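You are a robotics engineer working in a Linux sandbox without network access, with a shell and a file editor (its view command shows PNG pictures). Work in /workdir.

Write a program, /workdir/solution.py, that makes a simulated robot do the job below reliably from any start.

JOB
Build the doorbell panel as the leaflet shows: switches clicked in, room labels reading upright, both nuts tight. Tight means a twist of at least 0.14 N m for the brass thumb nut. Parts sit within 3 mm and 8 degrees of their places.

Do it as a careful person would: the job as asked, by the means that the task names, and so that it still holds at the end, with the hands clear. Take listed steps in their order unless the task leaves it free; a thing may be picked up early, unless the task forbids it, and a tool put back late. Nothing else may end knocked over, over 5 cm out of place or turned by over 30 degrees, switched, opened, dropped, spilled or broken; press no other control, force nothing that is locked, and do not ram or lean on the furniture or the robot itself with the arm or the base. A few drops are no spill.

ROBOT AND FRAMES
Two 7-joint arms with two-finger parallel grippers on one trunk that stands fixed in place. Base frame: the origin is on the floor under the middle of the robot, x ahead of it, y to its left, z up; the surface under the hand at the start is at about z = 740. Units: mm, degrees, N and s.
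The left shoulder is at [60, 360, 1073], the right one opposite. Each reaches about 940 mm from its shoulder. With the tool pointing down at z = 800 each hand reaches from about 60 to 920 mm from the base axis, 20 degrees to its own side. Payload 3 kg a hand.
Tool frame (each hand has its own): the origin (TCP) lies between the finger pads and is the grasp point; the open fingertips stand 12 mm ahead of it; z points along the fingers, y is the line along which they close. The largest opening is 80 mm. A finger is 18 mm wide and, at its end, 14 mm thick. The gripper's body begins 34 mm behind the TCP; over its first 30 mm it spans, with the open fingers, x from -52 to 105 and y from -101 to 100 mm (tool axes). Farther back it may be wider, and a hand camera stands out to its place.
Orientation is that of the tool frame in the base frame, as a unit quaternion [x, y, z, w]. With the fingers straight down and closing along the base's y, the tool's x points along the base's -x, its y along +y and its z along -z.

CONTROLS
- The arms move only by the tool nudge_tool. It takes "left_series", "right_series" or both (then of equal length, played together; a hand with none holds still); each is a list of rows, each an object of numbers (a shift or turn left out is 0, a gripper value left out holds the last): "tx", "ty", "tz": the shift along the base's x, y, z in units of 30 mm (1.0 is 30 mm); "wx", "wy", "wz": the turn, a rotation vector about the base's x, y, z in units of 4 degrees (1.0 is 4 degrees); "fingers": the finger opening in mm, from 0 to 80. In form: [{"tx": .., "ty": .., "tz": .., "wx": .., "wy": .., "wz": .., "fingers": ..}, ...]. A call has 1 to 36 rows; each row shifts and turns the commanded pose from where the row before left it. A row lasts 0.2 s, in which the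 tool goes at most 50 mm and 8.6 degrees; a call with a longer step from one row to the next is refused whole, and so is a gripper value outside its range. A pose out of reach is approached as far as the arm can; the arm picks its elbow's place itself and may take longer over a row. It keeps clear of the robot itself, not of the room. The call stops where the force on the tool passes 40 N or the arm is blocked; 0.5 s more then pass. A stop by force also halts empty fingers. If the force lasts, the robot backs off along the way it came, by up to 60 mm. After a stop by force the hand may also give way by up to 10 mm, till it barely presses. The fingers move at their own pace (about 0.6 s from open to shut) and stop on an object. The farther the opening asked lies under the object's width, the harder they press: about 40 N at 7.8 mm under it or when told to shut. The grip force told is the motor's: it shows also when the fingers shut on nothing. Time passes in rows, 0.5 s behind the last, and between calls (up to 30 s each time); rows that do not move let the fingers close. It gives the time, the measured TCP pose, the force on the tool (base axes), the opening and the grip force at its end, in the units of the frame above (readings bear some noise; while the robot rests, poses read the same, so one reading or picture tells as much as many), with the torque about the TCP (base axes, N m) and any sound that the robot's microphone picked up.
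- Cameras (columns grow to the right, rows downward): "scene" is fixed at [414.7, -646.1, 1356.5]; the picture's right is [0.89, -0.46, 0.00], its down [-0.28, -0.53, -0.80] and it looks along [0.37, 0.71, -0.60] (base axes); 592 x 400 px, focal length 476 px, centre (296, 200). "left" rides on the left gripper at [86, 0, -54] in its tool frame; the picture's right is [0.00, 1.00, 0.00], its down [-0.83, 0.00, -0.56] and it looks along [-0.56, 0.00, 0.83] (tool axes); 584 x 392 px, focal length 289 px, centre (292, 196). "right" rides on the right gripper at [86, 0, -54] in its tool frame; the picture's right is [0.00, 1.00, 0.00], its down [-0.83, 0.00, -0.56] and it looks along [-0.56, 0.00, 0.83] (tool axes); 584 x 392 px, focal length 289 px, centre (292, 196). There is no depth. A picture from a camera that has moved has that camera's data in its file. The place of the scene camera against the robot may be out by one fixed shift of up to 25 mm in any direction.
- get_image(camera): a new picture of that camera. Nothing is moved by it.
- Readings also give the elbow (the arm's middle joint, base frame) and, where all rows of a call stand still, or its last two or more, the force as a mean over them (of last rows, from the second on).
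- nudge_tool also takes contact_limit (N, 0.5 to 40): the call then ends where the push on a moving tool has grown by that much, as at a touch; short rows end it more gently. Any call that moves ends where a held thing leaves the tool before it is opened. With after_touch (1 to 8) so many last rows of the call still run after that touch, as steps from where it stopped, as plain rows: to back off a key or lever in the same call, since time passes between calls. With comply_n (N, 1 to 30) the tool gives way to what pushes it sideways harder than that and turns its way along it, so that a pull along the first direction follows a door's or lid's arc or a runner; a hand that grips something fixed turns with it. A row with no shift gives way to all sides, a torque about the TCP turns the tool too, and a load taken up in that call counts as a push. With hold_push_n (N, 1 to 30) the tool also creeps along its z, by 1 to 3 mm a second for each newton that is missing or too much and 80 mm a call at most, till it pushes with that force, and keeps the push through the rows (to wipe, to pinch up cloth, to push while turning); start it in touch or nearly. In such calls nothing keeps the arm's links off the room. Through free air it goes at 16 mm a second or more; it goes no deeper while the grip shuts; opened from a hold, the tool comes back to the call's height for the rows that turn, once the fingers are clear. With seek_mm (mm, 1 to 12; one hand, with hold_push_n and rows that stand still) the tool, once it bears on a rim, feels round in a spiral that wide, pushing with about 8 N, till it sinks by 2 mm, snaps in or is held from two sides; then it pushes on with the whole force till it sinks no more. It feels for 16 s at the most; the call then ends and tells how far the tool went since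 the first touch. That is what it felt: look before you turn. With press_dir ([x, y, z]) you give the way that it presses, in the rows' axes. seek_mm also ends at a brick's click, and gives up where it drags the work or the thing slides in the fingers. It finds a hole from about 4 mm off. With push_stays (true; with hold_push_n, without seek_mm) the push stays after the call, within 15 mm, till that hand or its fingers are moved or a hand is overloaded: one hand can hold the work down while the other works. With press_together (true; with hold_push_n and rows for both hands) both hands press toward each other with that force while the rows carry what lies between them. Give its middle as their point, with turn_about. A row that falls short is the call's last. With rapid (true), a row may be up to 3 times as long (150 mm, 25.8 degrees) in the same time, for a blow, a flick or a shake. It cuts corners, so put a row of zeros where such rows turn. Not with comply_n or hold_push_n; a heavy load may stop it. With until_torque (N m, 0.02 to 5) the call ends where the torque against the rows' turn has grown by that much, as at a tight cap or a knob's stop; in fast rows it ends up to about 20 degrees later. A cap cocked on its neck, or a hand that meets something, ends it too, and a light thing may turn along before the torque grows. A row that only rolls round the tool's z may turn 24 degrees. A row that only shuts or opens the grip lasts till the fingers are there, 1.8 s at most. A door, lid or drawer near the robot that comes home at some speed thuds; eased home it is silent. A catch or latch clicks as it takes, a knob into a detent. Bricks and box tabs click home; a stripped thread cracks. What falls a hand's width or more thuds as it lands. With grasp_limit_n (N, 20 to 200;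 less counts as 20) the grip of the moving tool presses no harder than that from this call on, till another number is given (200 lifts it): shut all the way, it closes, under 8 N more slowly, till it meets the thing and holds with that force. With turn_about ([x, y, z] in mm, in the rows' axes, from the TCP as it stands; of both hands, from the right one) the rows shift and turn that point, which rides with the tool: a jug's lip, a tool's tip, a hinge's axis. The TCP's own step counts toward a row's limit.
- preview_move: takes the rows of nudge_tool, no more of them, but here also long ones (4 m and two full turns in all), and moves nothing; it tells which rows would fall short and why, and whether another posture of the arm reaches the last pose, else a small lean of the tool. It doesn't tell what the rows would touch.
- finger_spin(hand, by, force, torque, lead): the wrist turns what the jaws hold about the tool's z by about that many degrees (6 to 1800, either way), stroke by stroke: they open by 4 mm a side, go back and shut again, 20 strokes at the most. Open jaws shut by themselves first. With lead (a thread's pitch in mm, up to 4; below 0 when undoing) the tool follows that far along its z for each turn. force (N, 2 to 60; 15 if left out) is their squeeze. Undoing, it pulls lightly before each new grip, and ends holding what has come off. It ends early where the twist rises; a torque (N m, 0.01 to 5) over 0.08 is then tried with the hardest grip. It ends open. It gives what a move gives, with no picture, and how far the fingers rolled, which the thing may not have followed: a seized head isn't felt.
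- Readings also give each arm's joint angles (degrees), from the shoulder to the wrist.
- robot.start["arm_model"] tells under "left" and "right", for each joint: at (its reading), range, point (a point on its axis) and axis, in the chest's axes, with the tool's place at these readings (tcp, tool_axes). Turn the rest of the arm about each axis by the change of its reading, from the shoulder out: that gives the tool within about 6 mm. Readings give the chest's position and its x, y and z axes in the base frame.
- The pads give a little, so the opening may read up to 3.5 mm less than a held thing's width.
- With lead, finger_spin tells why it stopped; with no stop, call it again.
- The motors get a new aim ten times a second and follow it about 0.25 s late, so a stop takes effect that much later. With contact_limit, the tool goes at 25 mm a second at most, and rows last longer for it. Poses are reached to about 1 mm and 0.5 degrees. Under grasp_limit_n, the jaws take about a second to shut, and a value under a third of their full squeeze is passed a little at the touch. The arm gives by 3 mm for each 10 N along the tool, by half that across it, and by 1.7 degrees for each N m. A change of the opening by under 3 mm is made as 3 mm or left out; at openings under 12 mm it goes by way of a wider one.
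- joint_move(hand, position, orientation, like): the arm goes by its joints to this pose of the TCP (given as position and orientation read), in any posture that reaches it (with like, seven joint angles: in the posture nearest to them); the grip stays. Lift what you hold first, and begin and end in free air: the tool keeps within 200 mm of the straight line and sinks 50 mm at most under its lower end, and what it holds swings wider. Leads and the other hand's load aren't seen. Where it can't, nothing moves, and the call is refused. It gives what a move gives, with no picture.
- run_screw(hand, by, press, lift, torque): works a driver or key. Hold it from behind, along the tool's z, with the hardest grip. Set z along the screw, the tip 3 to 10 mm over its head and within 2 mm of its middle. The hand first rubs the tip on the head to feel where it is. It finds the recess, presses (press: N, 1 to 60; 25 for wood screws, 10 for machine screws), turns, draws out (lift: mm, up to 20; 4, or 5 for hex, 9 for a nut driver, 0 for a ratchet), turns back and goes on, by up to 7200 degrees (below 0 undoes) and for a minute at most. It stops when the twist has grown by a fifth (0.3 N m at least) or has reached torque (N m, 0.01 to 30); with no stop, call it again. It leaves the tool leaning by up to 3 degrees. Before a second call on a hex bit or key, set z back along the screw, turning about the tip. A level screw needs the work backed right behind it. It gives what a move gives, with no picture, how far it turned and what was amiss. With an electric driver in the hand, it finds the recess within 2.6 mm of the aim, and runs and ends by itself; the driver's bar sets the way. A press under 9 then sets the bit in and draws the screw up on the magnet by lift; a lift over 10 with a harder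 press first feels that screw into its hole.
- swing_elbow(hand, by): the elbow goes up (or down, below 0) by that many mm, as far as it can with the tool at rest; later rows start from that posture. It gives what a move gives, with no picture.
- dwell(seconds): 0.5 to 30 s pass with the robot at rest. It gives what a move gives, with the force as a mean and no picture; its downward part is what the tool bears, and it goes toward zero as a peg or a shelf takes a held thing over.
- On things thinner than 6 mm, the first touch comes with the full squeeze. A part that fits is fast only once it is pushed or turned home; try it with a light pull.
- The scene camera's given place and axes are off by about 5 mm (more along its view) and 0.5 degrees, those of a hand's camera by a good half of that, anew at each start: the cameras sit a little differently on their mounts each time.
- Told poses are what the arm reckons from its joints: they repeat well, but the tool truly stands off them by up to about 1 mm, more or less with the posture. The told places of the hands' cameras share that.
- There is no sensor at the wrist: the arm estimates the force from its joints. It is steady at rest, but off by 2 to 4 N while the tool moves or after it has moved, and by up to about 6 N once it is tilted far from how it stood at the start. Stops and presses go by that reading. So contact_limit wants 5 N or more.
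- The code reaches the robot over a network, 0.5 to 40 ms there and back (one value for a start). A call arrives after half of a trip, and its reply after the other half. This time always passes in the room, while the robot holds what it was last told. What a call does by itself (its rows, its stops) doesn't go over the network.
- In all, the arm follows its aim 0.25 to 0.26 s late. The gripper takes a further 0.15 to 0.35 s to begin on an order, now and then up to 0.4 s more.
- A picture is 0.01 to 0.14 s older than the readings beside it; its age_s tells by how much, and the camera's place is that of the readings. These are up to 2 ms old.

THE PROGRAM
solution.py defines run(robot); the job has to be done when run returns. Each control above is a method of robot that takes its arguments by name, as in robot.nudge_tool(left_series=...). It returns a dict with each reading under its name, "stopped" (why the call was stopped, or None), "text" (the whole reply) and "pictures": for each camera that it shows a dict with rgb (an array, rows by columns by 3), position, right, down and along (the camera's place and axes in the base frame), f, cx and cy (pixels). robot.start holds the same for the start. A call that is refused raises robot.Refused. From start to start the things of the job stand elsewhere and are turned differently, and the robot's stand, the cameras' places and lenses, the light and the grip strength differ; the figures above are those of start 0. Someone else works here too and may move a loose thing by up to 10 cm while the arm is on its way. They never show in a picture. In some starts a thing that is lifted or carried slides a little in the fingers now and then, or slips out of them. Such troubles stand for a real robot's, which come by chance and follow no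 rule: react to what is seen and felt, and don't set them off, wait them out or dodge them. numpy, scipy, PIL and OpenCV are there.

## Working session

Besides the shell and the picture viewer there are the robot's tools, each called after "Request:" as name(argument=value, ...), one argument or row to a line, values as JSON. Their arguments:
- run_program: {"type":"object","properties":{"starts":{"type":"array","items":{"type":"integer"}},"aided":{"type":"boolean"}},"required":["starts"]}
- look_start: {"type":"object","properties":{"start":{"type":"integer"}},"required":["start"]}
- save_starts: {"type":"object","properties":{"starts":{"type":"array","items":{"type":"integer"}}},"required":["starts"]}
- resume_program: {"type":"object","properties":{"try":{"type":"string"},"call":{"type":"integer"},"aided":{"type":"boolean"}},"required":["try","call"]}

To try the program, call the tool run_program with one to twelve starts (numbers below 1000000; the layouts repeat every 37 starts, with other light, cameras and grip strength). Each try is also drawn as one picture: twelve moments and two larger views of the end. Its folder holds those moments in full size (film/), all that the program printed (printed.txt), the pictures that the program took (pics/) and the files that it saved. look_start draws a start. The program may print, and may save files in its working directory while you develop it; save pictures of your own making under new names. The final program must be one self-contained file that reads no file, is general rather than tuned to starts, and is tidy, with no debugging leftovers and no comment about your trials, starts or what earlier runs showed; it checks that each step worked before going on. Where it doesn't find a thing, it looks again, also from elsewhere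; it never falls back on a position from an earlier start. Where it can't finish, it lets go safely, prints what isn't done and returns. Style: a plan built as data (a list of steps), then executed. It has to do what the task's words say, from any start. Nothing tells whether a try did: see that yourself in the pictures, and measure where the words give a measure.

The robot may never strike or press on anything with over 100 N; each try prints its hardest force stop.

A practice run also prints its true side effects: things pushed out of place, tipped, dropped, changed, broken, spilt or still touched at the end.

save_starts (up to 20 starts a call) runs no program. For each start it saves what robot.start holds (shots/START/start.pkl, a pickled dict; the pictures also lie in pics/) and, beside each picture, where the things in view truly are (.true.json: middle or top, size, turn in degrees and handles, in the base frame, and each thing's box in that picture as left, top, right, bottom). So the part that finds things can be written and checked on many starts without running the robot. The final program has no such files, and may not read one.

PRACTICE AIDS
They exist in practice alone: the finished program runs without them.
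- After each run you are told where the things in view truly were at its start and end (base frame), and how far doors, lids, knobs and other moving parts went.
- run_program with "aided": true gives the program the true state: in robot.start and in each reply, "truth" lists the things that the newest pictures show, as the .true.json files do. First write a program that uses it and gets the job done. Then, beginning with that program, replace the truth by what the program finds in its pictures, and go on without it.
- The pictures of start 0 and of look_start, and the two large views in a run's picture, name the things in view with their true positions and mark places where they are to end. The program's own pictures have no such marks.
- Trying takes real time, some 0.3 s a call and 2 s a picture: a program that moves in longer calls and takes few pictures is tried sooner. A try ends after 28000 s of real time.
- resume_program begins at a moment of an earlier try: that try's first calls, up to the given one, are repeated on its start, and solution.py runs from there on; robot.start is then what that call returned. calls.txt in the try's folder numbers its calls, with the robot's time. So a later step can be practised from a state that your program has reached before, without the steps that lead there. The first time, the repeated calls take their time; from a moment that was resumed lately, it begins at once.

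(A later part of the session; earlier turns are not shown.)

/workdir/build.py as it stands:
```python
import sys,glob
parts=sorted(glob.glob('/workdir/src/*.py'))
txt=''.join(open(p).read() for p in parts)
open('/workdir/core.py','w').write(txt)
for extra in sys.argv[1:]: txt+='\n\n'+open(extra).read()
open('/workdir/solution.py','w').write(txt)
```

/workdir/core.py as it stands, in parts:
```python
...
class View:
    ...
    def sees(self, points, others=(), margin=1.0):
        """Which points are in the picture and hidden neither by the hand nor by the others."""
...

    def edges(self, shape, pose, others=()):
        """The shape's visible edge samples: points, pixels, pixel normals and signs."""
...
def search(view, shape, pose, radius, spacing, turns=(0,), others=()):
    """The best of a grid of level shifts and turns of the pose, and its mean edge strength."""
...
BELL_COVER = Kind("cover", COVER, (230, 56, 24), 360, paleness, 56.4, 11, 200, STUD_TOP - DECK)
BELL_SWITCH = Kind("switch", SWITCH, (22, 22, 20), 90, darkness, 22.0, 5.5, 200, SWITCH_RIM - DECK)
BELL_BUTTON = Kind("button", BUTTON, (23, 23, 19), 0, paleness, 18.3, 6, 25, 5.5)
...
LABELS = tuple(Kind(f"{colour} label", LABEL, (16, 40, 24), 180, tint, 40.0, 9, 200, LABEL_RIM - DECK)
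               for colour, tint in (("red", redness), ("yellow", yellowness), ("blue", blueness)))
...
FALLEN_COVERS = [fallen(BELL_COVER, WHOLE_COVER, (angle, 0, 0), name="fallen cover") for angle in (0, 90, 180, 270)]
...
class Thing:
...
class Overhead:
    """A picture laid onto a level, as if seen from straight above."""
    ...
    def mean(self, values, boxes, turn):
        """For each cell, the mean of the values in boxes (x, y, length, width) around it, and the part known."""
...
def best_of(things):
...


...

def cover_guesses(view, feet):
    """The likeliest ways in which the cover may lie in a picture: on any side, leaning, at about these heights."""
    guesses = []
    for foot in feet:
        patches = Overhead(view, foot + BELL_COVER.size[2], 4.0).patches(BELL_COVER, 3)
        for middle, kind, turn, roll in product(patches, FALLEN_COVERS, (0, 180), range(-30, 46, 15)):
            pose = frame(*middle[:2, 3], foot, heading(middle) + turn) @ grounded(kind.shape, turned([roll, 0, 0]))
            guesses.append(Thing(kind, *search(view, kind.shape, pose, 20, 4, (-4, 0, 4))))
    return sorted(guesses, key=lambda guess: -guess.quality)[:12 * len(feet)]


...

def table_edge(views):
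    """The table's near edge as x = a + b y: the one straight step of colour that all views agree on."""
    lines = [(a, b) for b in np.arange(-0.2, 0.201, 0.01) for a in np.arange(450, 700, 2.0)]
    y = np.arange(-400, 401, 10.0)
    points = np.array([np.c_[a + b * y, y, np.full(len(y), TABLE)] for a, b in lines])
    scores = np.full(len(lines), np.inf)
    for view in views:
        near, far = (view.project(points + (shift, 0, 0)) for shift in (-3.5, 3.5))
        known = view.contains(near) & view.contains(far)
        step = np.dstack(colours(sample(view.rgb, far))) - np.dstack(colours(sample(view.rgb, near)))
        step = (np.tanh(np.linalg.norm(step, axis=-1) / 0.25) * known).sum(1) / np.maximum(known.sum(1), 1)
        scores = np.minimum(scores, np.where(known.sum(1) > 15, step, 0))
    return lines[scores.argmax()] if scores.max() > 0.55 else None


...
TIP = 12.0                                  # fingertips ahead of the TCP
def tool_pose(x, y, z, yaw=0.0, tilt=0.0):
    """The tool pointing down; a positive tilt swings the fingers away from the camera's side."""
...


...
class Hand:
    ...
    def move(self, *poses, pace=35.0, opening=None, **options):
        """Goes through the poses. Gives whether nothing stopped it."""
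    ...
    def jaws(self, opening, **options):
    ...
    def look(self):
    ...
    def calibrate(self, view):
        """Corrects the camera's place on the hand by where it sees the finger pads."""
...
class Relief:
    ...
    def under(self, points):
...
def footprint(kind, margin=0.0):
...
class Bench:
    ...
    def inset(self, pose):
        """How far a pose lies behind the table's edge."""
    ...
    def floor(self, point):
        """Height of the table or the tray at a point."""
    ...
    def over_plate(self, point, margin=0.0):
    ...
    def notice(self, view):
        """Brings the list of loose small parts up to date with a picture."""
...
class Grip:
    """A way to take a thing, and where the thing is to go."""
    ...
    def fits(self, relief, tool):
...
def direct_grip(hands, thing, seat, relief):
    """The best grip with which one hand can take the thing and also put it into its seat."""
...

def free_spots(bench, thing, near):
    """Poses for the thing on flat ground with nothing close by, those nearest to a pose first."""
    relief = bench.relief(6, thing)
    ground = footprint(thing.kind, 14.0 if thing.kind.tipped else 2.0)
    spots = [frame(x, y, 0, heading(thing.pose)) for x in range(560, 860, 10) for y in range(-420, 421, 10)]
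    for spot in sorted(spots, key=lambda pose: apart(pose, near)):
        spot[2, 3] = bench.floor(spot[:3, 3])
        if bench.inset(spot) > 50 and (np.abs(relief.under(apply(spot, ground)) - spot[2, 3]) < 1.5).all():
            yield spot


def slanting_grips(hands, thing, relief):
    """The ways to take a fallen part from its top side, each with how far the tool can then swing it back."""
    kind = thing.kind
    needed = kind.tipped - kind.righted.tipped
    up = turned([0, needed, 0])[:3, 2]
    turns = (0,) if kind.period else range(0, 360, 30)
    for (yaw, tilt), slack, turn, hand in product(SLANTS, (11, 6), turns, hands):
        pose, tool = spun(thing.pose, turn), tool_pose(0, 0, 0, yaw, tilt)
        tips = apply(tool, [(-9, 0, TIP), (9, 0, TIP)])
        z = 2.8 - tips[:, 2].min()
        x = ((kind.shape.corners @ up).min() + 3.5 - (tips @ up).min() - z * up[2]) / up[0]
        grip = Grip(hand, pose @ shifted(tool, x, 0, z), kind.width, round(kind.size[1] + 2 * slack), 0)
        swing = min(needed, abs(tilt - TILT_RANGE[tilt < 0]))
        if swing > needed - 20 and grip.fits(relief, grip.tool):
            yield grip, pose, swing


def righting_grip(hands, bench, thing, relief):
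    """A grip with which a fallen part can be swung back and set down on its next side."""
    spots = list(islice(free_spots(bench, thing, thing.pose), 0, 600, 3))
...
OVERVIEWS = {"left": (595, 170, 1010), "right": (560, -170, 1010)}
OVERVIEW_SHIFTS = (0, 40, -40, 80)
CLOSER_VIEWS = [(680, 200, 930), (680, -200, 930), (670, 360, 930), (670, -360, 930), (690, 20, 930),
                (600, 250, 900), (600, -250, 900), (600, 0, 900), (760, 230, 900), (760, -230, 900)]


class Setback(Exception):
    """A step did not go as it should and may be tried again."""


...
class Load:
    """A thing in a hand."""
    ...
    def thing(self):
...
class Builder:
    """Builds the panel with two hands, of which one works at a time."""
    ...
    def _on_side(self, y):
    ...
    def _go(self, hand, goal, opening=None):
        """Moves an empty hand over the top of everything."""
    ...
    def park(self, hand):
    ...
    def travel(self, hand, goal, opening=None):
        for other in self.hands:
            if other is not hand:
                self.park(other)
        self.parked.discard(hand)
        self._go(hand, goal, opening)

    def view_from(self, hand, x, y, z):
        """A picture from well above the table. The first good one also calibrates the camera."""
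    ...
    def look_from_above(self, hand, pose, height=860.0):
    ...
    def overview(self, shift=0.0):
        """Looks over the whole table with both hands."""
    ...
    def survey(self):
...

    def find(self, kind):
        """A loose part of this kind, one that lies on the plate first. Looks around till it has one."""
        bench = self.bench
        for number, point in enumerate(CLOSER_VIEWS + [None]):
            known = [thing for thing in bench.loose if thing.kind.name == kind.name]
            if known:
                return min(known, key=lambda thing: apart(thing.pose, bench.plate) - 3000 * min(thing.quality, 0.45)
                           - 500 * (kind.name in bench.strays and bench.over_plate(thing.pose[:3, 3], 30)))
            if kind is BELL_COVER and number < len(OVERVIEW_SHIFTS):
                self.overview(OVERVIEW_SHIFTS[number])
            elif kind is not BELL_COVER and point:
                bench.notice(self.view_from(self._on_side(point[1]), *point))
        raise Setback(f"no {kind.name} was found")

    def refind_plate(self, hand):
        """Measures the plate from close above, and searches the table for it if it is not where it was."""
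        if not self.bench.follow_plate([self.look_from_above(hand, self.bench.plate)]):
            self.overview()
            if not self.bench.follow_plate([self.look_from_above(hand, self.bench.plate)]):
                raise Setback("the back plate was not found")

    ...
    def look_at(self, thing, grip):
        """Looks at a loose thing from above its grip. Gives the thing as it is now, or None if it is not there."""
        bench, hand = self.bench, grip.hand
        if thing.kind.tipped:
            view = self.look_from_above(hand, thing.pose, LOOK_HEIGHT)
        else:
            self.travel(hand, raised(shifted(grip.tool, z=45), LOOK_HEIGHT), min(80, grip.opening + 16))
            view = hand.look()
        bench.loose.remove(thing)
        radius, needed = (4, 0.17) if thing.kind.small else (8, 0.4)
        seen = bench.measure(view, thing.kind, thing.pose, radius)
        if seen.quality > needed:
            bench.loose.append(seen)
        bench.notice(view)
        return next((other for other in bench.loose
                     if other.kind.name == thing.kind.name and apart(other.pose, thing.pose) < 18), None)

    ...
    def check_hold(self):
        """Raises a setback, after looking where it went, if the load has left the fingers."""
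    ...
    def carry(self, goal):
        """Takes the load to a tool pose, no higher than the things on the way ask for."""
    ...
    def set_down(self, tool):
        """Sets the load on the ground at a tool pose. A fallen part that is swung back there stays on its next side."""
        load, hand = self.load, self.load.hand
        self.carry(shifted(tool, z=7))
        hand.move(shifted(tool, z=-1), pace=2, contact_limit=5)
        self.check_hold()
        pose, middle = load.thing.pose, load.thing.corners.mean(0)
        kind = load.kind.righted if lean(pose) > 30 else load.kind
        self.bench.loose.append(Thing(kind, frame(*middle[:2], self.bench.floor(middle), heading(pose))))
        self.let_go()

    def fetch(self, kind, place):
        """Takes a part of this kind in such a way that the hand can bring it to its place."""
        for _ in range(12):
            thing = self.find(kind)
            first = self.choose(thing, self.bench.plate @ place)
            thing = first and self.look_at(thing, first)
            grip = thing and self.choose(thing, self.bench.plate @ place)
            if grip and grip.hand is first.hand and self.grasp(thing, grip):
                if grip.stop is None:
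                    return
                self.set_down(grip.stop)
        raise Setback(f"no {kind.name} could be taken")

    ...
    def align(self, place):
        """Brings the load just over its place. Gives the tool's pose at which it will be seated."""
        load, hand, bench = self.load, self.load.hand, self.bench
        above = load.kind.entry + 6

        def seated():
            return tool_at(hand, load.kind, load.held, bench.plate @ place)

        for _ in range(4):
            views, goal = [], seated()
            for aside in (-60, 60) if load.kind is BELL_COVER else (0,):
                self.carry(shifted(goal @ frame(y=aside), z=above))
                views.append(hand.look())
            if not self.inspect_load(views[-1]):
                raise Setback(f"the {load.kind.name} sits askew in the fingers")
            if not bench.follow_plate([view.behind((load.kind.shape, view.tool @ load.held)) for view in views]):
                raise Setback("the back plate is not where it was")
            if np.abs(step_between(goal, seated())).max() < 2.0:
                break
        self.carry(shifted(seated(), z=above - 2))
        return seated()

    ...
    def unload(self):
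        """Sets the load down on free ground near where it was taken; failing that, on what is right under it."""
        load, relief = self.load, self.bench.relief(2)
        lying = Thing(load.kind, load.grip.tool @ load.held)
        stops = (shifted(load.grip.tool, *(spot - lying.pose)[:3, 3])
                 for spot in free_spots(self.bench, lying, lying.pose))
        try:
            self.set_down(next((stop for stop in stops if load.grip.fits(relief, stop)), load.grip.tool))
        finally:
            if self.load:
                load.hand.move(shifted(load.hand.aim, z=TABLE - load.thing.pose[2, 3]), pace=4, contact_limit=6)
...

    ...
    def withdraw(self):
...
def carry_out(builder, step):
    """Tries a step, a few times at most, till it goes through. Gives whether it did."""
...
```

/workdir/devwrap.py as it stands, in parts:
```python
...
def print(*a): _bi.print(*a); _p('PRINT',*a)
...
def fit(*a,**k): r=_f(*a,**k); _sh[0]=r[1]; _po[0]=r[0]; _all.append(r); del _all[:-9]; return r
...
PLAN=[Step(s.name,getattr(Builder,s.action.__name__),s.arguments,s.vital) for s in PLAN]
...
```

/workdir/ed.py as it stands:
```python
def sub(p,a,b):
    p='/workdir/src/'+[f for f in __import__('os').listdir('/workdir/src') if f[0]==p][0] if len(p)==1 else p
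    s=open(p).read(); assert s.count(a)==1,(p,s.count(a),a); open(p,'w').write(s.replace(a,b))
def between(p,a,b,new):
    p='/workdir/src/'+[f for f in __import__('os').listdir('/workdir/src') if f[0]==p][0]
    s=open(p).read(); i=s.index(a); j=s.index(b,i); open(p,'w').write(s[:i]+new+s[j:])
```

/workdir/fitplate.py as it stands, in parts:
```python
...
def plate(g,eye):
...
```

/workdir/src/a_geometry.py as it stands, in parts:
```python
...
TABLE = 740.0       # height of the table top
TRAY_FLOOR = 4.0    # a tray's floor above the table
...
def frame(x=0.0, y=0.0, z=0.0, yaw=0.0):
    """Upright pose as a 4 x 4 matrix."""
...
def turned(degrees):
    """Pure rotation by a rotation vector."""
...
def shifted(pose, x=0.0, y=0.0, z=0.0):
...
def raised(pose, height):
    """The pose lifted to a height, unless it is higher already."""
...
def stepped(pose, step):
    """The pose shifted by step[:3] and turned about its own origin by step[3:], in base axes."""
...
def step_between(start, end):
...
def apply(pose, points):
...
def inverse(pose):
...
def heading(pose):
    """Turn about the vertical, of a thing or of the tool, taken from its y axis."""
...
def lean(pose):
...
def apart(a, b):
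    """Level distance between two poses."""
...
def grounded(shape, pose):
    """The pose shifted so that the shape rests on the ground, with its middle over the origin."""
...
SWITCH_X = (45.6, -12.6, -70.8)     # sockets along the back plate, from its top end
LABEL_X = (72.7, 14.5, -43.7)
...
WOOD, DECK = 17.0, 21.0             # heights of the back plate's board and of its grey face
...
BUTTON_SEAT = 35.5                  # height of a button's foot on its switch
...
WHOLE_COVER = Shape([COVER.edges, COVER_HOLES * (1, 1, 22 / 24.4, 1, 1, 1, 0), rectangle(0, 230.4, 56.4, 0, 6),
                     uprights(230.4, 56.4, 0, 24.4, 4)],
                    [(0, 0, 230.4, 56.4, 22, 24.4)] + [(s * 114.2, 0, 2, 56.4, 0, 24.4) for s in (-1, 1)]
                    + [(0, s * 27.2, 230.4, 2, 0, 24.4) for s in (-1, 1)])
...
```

```bash
cd /workdir && cat > e3.py <<'EOF'
from ed import *
between('c','def cover_guesses(','def table_edge(','''def cover_guesses(view):
    """The likeliest ways in which a picture shows the cover: on any side, leaning, on the table or on the plate."""
    guesses = []
    for foot in (TABLE, TABLE + 25, TABLE + 50):
        patches = Overhead(view, foot + BELL_COVER.size[2], 4.0).patches(BELL_COVER, 3)
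        for middle, kind, turn, roll in product(patches, FALLEN_COVERS, (0, 180), range(-30, 46, 15)):
            pose = frame(*middle[:2, 3], foot, heading(middle) + turn) @ grounded(kind.shape, turned([roll, 0, 0]))
            guesses.append(Thing(kind, *search(view, kind.shape, pose, 20, 4, (-4, 0, 4))))
    return sorted(guesses, key=lambda guess: -guess.quality)[:36]


def fit_cover(views, guess):
    """The fallen cover drawn freely onto the pictures, and judged by all those that show enough of it."""
    start = guess.pose @ guess.kind.shape.pose
    pose, share = fit(views, WHOLE_COVER, start, (20, 20, 20, 20, 10, 10), (), (8, 6, 4, 3, 2, 1.5, 1.5))
    strengths = [search(view, WHOLE_COVER, pose, 0, 1.0)[1] for view in views
                 if view.sees(apply(pose, WHOLE_COVER.edges[:, :3])).mean() > 0.4]
    return max((Thing(kind, pose @ inverse(kind.shape.pose), share * min(strengths, default=0.0))
                for kind in FALLEN_COVERS), key=lambda thing: thing.pose[2, 2])


''')
between('f','def free_spots(','def slanting_grips(','''def free_spots(bench, thing, near):
    """Poses for the thing on flat ground with nothing close by, those nearest to a pose first."""
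    kind, relief, yaw = thing.kind, bench.relief(6, thing), heading(thing.pose)
    ground = footprint(kind, 14.0 if kind.tipped and kind.small else 2.0)
    spots = [frame(x, y, 0, yaw) for x in range(560, 860, 10) for y in range(-420, 421, 10)]
    if not kind.small:
        spots += [frame(x, y, 0, 180 * round(yaw / 180)) for x in range(650, 760, 20) for y in range(-480, 481, 10)]
        spots += [tray.pose @ frame(0, y, 0, 180 * round((yaw - heading(tray.pose)) / 180))
                  for tray in bench.trays for y in (-40, 0, 40)]
    for spot in sorted(spots, key=lambda pose: apart(pose, near)):
        spot[2, 3] = bench.floor(spot[:3, 3])
        if (bench.inset(spot) > max(50, kind.size[0] / 2)
                and (np.abs(relief.under(apply(spot, ground)) - spot[2, 3]) < 1.5).all()):
            yield spot


def cover_grips(hand, cover, relief):
    """The ways to take the fallen cover, each with its pose in the tool frame: across it, or by one open wall."""
    _, across, height = cover.kind.size
    holds = [(0.0, across)] + [(s * (across / 2 - 1), 2.0) for s in (-1, 1)] * (cover.kind.tipped == 180)
    ahead = 0 if cover.pose[0, 0] > 0 else 180
    for depth, ease, (y, width), slack, x in product((13, 9, 5), (0, 0.5, 1), holds, (10, 5), (-20, -50, 10, -80)):
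        square = cover.pose @ frame(yaw=ahead) @ tool_pose(x, y, height - depth + TIP)
        upright = tool_pose(*square[:3, 3], heading(square))
        grip = Grip(hand, stepped(square, ease * step_between(square, upright)), width, width + 2 * slack, 0.0)
        if all(grip.fits(relief, grip.tool @ frame(z=-back)) for back in (0, 10, 20, 30)):
            yield grip, inverse(square) @ cover.pose


''')
sub('g','''class Setback(Exception):''','''HAND_OVER = (530, 0, 990)           # where the hands meet


class Setback(Exception):''')
sub('g','''(760, 230, 900), (760, -230, 900)]


HAND''','''(760, 230, 900), (760, -230, 900)]
HAND''')
between('g','    def find(self, kind):','    def refind_plate(','''    def other(self, hand):
        return self.hands[hand is self.hands[0]]

    def find(self, kind):
        """A loose part of this kind, one that lies on the plate first. Looks around till it has one."""
        bench = self.bench
        for point in CLOSER_VIEWS + [None]:
            known = [thing for thing in bench.loose if thing.kind.name == kind.name]
            if known:
                return min(known, key=lambda thing: apart(thing.pose, bench.plate) - 3000 * min(thing.quality, 0.45)
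                           - 500 * (kind.name in bench.strays and bench.over_plate(thing.pose[:3, 3], 30)))
            if kind is BELL_COVER:
                self.retrieve_cover()
            elif point:
                bench.notice(self.view_from(self._on_side(point[1]), *point))
        raise Setback(f"no {kind.name} was found")

    def find_cover(self):
        """Finds the cover however it lies: roughly in overviews, then from close above on both sides of it."""
        for shift in OVERVIEW_SHIFTS:
            views = self.overview(shift)
            guesses = [fit_cover(views, guess) for view in views for guess in cover_guesses(view)]
            if guesses:
                pose = best_of(guesses).pose
                views = [self.look_from_above(self._on_side(pose[1, 3]), shifted(pose, -40, aside), 900)
                         for aside in (-60, 60)]
                cover = best_of(fit_cover(views, guess) for guess in guesses + cover_guesses(views[0]))
                if cover.quality > 0.6:
                    return cover
        raise Setback("no cover was found")

''')
sub('g','''        for other in self.hands:
            if other is not hand:
                self.park(other)
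''','''        self.park(self.other(hand))
''')
sub('g','''        kind = load.kind.righted if lean(pose) > 30 else load.kind
''','''        kind = load.kind.righted if load.kind.righted and lean(pose) > 30 else load.kind
''')
sub('g','''    def fetch(self, kind, place):''','''    def hand_over(self):
        """Holds the fallen cover out to the other hand, which takes it from its face."""
        load, giver = self.load, self.load.hand
        taker = self.other(giver)
        shell = load.held @ load.kind.shape.pose
        stage = frame(*HAND_OVER) @ turned([-90 * taker.outward, 0, 0])
        offer = min((stage @ frame(yaw=turn) @ inverse(shell) for turn in (0, 180)),
                    key=lambda tool: 2 * tool[2, 2] + tool[0, 0])
        along = apply(inverse(stage), apply(offer, [-80, 0, 0]))[0]
        take = stage @ tool_pose(along, 0, BELL_COVER.tips + TIP)
        held = inverse(take) @ offer @ shell
        for pose in (raised(giver.aim, HAND_OVER[2]), offer):
            giver.move(pose, pace=15)
            self.check_hold()
        self.parked.discard(taker)
        self._go(taker, take @ frame(z=-70), 80)
        seen = fit_cover([taker.look()], Thing(FALLEN_COVERS[0], take @ held))
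        take = seen.pose @ seen.kind.shape.pose @ inverse(held)
        if seen.quality > 0.5 and taker.move(take @ frame(z=-25), take, pace=8, contact_limit=8):
            taker.jaws(0, grasp_limit_n=BELL_COVER.squeeze)
        if abs(taker.opening - BELL_COVER.width) > 4:
            taker.jaws(80)
            taker.move(taker.aim @ frame(z=-100))
            raise Setback("the other hand could not take the cover")
        giver.jaws(load.grip.opening)
        giver.move(giver.aim @ frame(z=-100), pace=15)
        tool = frame(*(load.grip.tool @ load.held)[:2, 3], TABLE + TRAY_FLOOR) @ tool_pose(0, 0, BELL_COVER.tips + TIP)
        self.load = Load(Grip(taker, tool, BELL_COVER.width, BELL_COVER.width + 20, 0.0), BELL_COVER, held, held)
        self.park(giver)
        taker.move(tool_pose(*taker.aim[:3, 3]), pace=15)
        self.check_hold()

    def retrieve_cover(self):
        """Finds the cover and, unless it lies level and free, lays it down so, face up."""
        bench = self.bench
        bench.loose = [thing for thing in bench.loose if thing.kind.small]
        cover, relief = self.find_cover(), bench.relief(2)
        middle = cover.pose[:3, 3]
        level = Thing(BELL_COVER, frame(*middle[:2], bench.floor(middle), heading(cover.pose)))
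        if (not cover.kind.tipped and np.abs(step_between(cover.pose, level.pose)).max() < 2.5
                and direct_grip(self.hands, level, bench.plate @ frame(z=DECK), relief)):
            bench.loose.append(level)
            return
        first = self._on_side(next(free_spots(bench, level, level.pose), level.pose)[1, 3])
        hands = [first, self.other(first)][::-1 if cover.kind.tipped else 1]
        grip, held = next((way for hand in hands for way in cover_grips(hand, cover, relief)), (None, None))
        if grip is None:
            raise Setback("the cover lies where it cannot be taken")
        hand = grip.hand
        self.travel(hand, grip.tool @ frame(z=-30), grip.opening)
        hand.move(grip.tool, pace=5, contact_limit=8)
        hand.jaws(0, grasp_limit_n=BELL_COVER.squeeze)
        if abs(hand.opening - grip.width) > 4:
            hand.jaws(grip.opening)
            hand.move(hand.aim @ frame(z=-30))
            raise Setback("the fingers did not close on the cover")
        self.load = Load(grip, cover.kind if cover.kind.tipped else BELL_COVER, held, held)
        hand.move(shifted(hand.aim, z=50), pace=8)
        self.check_hold()
        if cover.kind.tipped:
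            self.hand_over()
        self.unload()

    def fetch(self, kind, place):''')
sub('g','''            for aside in (-60, 60) if load.kind is BELL_COVER else (0,):
                self.carry(shifted(goal @ frame(y=aside), z=above))
''','''            sides = [goal @ frame(y=aside) for aside in ((-60, 60) if load.kind is BELL_COVER else (0,))]
            for side in sorted(sides, key=lambda pose: apart(pose, hand.aim)):
                self.carry(shifted(side, z=above))
''')
sub('g','''        stops = (shifted(load.grip.tool, *(spot - lying.pose)[:3, 3])
                 for spot in free_spots(self.bench, lying, lying.pose))
''','''        stops = (spot @ inverse(load.held) for spot in free_spots(self.bench, lying, lying.pose))
''')
sub('g','''(4, 0.17) if thing.kind.small else (8, 0.4)''','''(4, 0.17) if thing.kind.small else (8, 0.6)''')
EOF
PYTHONPATH=/workdir python3 e3.py
cat > exp13.py <<'EOF'
def _preset(b):
    b.bench.mounted=[(BELL_SWITCH,frame(x,0,DECK)) for x in SWITCH_X]+[(k,frame(x,0,DECK)) for k,x in zip(LABELS,LABEL_X)]+[(BELL_BUTTON,frame(x,0,BUTTON_SEAT)) for x in SWITCH_X]
def _exp(robot):
    b=Builder(robot); _preset(b); B=b.bench
    for h in b.hands: b.travel(h,tool_pose(*OVERVIEWS[h.side]),80); h.calibrate(h.look()) and b.calibrated.add(h)
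    b.survey(); B.loose=[t for t in B.loose if t.kind.small]
    print(carry_out(b,PLAN[11])); b.withdraw()
_run=_exp
EOF
python3 build.py devwrap.py exp13.py
```

```text
(no output)
```

Request:
resume_program(
  try="029_start35",
  call=207,
  aided=true,
)

```text
start 35: the program ran to its end; ended at 917 s after 159 calls; force stops 0; side effects: none; picture: runs/040_start35/film.png
truly, at the start (base frame, mm): bell back plate middle [752.0, -12.0, 768.0], turned 89.0 degrees; bell button middle [649.0, 338.0, 749.0], turned 48.0 degrees; red room label middle [731.0, -170.0, 756.0], turned -95.0 degrees; bell button middle [745.0, 220.0, 753.0], turned 90.0 degrees; yellow room label middle [661.0, -164.0, 756.0], turned -95.0 degrees; bell button middle [745.0, 162.0, 753.0], turned 90.0 degrees; blue room label middle [801.0, -177.0, 756.0], turned -95.0 degrees; bell cover middle [724.0, -256.0, 756.0], turned -95.0 degrees; bell switch middle [794.0, 350.0, 750.0], turned -32.0 degrees; bell switch middle [670.0, 220.0, 754.0], turned -90.0 degrees; bell switch middle [670.0, 162.0, 754.0], turned -90.0 degrees; brass thumb nut middle [820.0, 260.0, 752.0], turned 90.0 degrees; brass thumb nut middle [820.0, 180.0, 752.0], turned 90.0 degrees; teal cover tray middle [727.0, -220.0, 746.0], turned -95.0 degrees; teal switch tray middle [745.0, 220.0, 746.0], turned -90.0 degrees
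truly, at the end (base frame, mm): 
put the cover on: the other hand could not take the cover
put the cover on: the other hand could not take the cover
put the cover on: the other hand could not take the cover
put the cover on: the other hand could not take the cover
put the cover on: the other hand could not take the cover
False
```

```bash
cd /workdir && d=$(ls -d runs/* | tail -1); echo $d; awk '/> mount cover/{f=1} f' $d/trace.txt | grep -v " look$" | cut -c1-200 | head -120
```

```text
runs/040_start35
> mount cover 0.00 21.00 function
> hand_for (659.73 -12.59 781.00 -0.00 0.00)
< hand_for  left
> retrieve_cover
> find_cover
> overview 0
> other left
< other  right
   #14 t408.5 nudge l [594.8, 169.7, 1009.6] F[0.9, 0.4, -0.4] w79.9 g0.0  
> other right
< other  left
   #16 t411.1 nudge l [479.0, 400.5, 980.4] F[0.2, -0.4, -0.4] w79.9 g0.0  
   #17 t413.6 nudge r [560.1, -169.4, 1009.7] F[0.2, -2.3, 0.3] w79.5 g0.0  
< overview  [View, View]
> other right
< other  left
   #19 t445.3 nudge r [613.1, -161.9, 899.6] F[0.2, -2.0, -0.3] w79.5 g0.0  
> other right
< other  left
   #21 t447.1 nudge r [613.3, -42.6, 899.3] F[-0.9, -0.3, 1.2] w79.5 g0.1  
< find_cover  fallen cover180(655.46 -102.28 749.75 175.01 16.98)
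> other right
< other  left
> other left
< other  right
   #23 t463.9 nudge r [479.6, -400.2, 980.2] F[-0.6, 0.5, -0.2] w79.5 g0.1  
   #24 t468.0 nudge l [634.4, -115.0, 809.2] F[0.8, -1.1, 1.4] w21.8 g0.2  
   #25 t469.9 nudge l [634.2, -119.0, 780.1] F[1.5, 0.2, 2.1] w21.8 g0.2 {'contact_limit': 8} 
   #26 t471.2 nudge l [634.2, -119.0, 779.3] F[1.5, 0.2, 2.2] w2.0 g46.8 {'grasp_limit_n': 200} 
   #27 t473.3 nudge l [634.3, -119.2, 829.8] F[-0.4, -0.1, -1.7] w2.0 g47.0  
> hand_over
> other left
< other  right
   #28 t476.2 nudge l [633.8, -119.0, 989.6] F[0.8, 0.6, -1.7] w2.0 g47.2  
   #29 t479.4 nudge l [510.5, -0.4, 1016.9] F[4.5, -1.4, 1.9] w2.0 g47.1  
   #30 t482.9 nudge r [590.5, -93.3, 990.6] F[0.0, -0.4, 2.2] w79.5 g0.1  
   #32 t483.9 nudge r [590.4, -93.2, 990.6] F[-0.1, -0.3, 2.3] w79.5 g0.1  
   #33 t485.2 nudge r [590.6, -192.9, 990.0] F[-1.4, 1.0, 2.0] w79.5 g0.0  
< hand_over RAISED Setback('the other hand could not take the cover')
< retrieve_cover RAISED Setback('the other hand could not take the cover')
< mount RAISED Setback('the other hand could not take the cover')
PRINT put the cover on: the other hand could not take the cover
> recover
> unload
> set_down (647.71 354.64 763.40 -4.99 0.00)
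   #34 t490.2 nudge l [648.8, 356.2, 1018.6] F[0.1, -0.2, -1.0] w2.0 g47.3  
   #35 t495.2 nudge l [648.5, 355.7, 771.3] F[-0.8, 0.4, -0.6] w1.7 g46.6  
   #36 t496.3 nudge l [648.6, 355.6, 770.8] F[-4.0, 0.7, 5.2] w1.7 g46.9 {'contact_limit': 5} stopped in row 3 (left hand): the force on the tool changed by as much as was asked
   #37 t497.4 nudge l [648.7, 355.7, 770.8] F[-0.3, 0.9, -0.3] w13.9 g0.1  
   #38 t498.5 nudge l [648.3, 355.5, 818.6] F[-0.2, 0.3, -1.1] w13.9 g0.2  
> refind_plate left
> other left
< other  right
   #39 t502.1 nudge r [480.8, -399.0, 980.3] F[0.1, -0.8, 0.4] w79.5 g0.0  
   #40 t503.0 nudge l [648.4, 355.7, 834.7] F[1.1, -0.6, -0.3] w13.9 g0.1  
   #41 t506.1 nudge l [659.3, -13.0, 860.1] F[0.8, -0.3, 0.7] w79.9 g0.1  
     plate (656.59 -11.99 740.43 175.44 0.00) q0.47 sh0.75
> mount cover 0.00 21.00 function
> hand_for (656.59 -11.99 781.43 -0.00 0.00)
< hand_for  left
> retrieve_cover
> find_cover
> overview 0
> other left
< other  right
   #43 t508.9 nudge l [594.4, 169.7, 1009.8] F[1.1, -1.2, 0.5] w79.9 g0.1  
> other right
< other  left
   #45 t511.5 nudge l [479.5, 400.1, 980.2] F[0.4, -1.4, 0.4] w79.9 g0.1  
   #46 t514.0 nudge r [560.3, -169.7, 1009.7] F[-0.3, -2.5, 0.6] w79.5 g0.1  
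< overview  [View, View]
> other left
< other  right
   #48 t543.7 nudge r [480.4, -400.1, 979.5] F[-0.2, 0.6, 0.2] w79.5 g0.1  
   #49 t545.8 nudge l [632.0, 323.7, 900.5] F[1.0, 0.1, 0.5] w79.9 g0.1  
> other left
< other  right
   #51 t547.6 nudge l [631.9, 443.9, 900.6] F[0.5, -0.5, 1.4] w79.9 g0.1  
< find_cover  fallen cover180(670.25 380.22 740.32 174.74 0.17)
> other left
< other  right
> other left
< other  right
   #53 t565.4 nudge l [650.1, 381.7, 793.7] F[0.2, -0.1, 0.2] w75.9 g0.1  
   #54 t567.3 nudge l [650.2, 381.8, 764.0] F[-0.4, -0.5, 2.2] w75.9 g0.0 {'contact_limit': 8} 
   #55 t569.2 nudge l [650.1, 381.7, 764.0] F[-0.9, -0.3, 2.7] w55.4 g47.1 {'grasp_limit_n': 200} 
   #56 t571.3 nudge l [649.8, 382.1, 813.6] F[1.1, -0.2, -2.0] w55.4 g47.1  
> hand_over
> other left
< other  right
   #57 t574.4 nudge l [650.0, 382.4, 990.0] F[1.2, -0.9, -1.1] w55.4 g46.8  
   #58 t580.7 nudge l [509.7, -1.6, 990.7] F[5.1, -0.6, 1.8] w55.4 g47.0  
   #59 t584.3 nudge r [590.5, -93.3, 990.1] F[-1.6, -0.7, 2.2] w79.5 g0.0  
   #61 t585.3 nudge r [590.4, -93.3, 990.1] F[-1.6, -0.8, 2.3] w79.5 g0.1  
   #62 t586.6 nudge r [590.1, -193.2, 990.2] F[-0.1, 1.1, 3.0] w79.5 g0.0  
< hand_over RAISED Setback('the other hand could not take the cover')
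< retrieve_cover RAISED Setback('the other hand could not take the cover')
< mount RAISED Setback('the other hand could not take the cover')
PRINT put the cover on: the other hand could not take the cover
> recover
> unload
> set_down (650.08 381.83 763.40 -5.26 0.00)
   #63 t591.6 nudge l [651.0, 381.0, 992.5] F[-0.6, 0.2, -1.2] w55.4 g47.2  
   #64 t596.1 nudge l [650.2, 380.5, 769.8] F[0.9, 0.0, -0.6] w55.4 g46.9  
   #65 t597.8 nudge l [651.1, 380.8, 764.4] F[0.0, -0.9, 0.6] w55.4 g46.7 {'contact_limit': 5} stopped in row 5 (left hand): the force on the tool changed by as much as was asked
   #66 t598.9 nudge l [651.1, 380.8, 764.3] F[1.1, -0.4, -0.3] w68.6 g0.1  
   #67 t600.0 nudge l [651.0, 380.6, 812.3] F[0.7, -0.3, 0.6] w68.6 g0.1  
> refind_plate left
> other left
< other  right
   #68 t603.3 nudge r [480.2, -399.7, 980.8] F[0.2, 0.0, 0.7] w79.5 g0.1  
   #69 t604.2 nudge l [650.9, 380.5, 834.8] F[0.2, 0.8, 0.8] w68.6 g0.0  
   #70 t607.5 nudge l [660.8, -10.5, 860.4] F[-0.2, 0.7, -0.6] w79.5 g0.0  
     plate (656.61 -12.05 740.34 175.39 0.00) q0.48 sh0.77
> mount cover 0.00 21.00 function
> hand_for (656.61 -12.05 781.34 -0.00 0.00)
< hand_for  left
> retrieve_cover
> find_cover
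> overview 0
```

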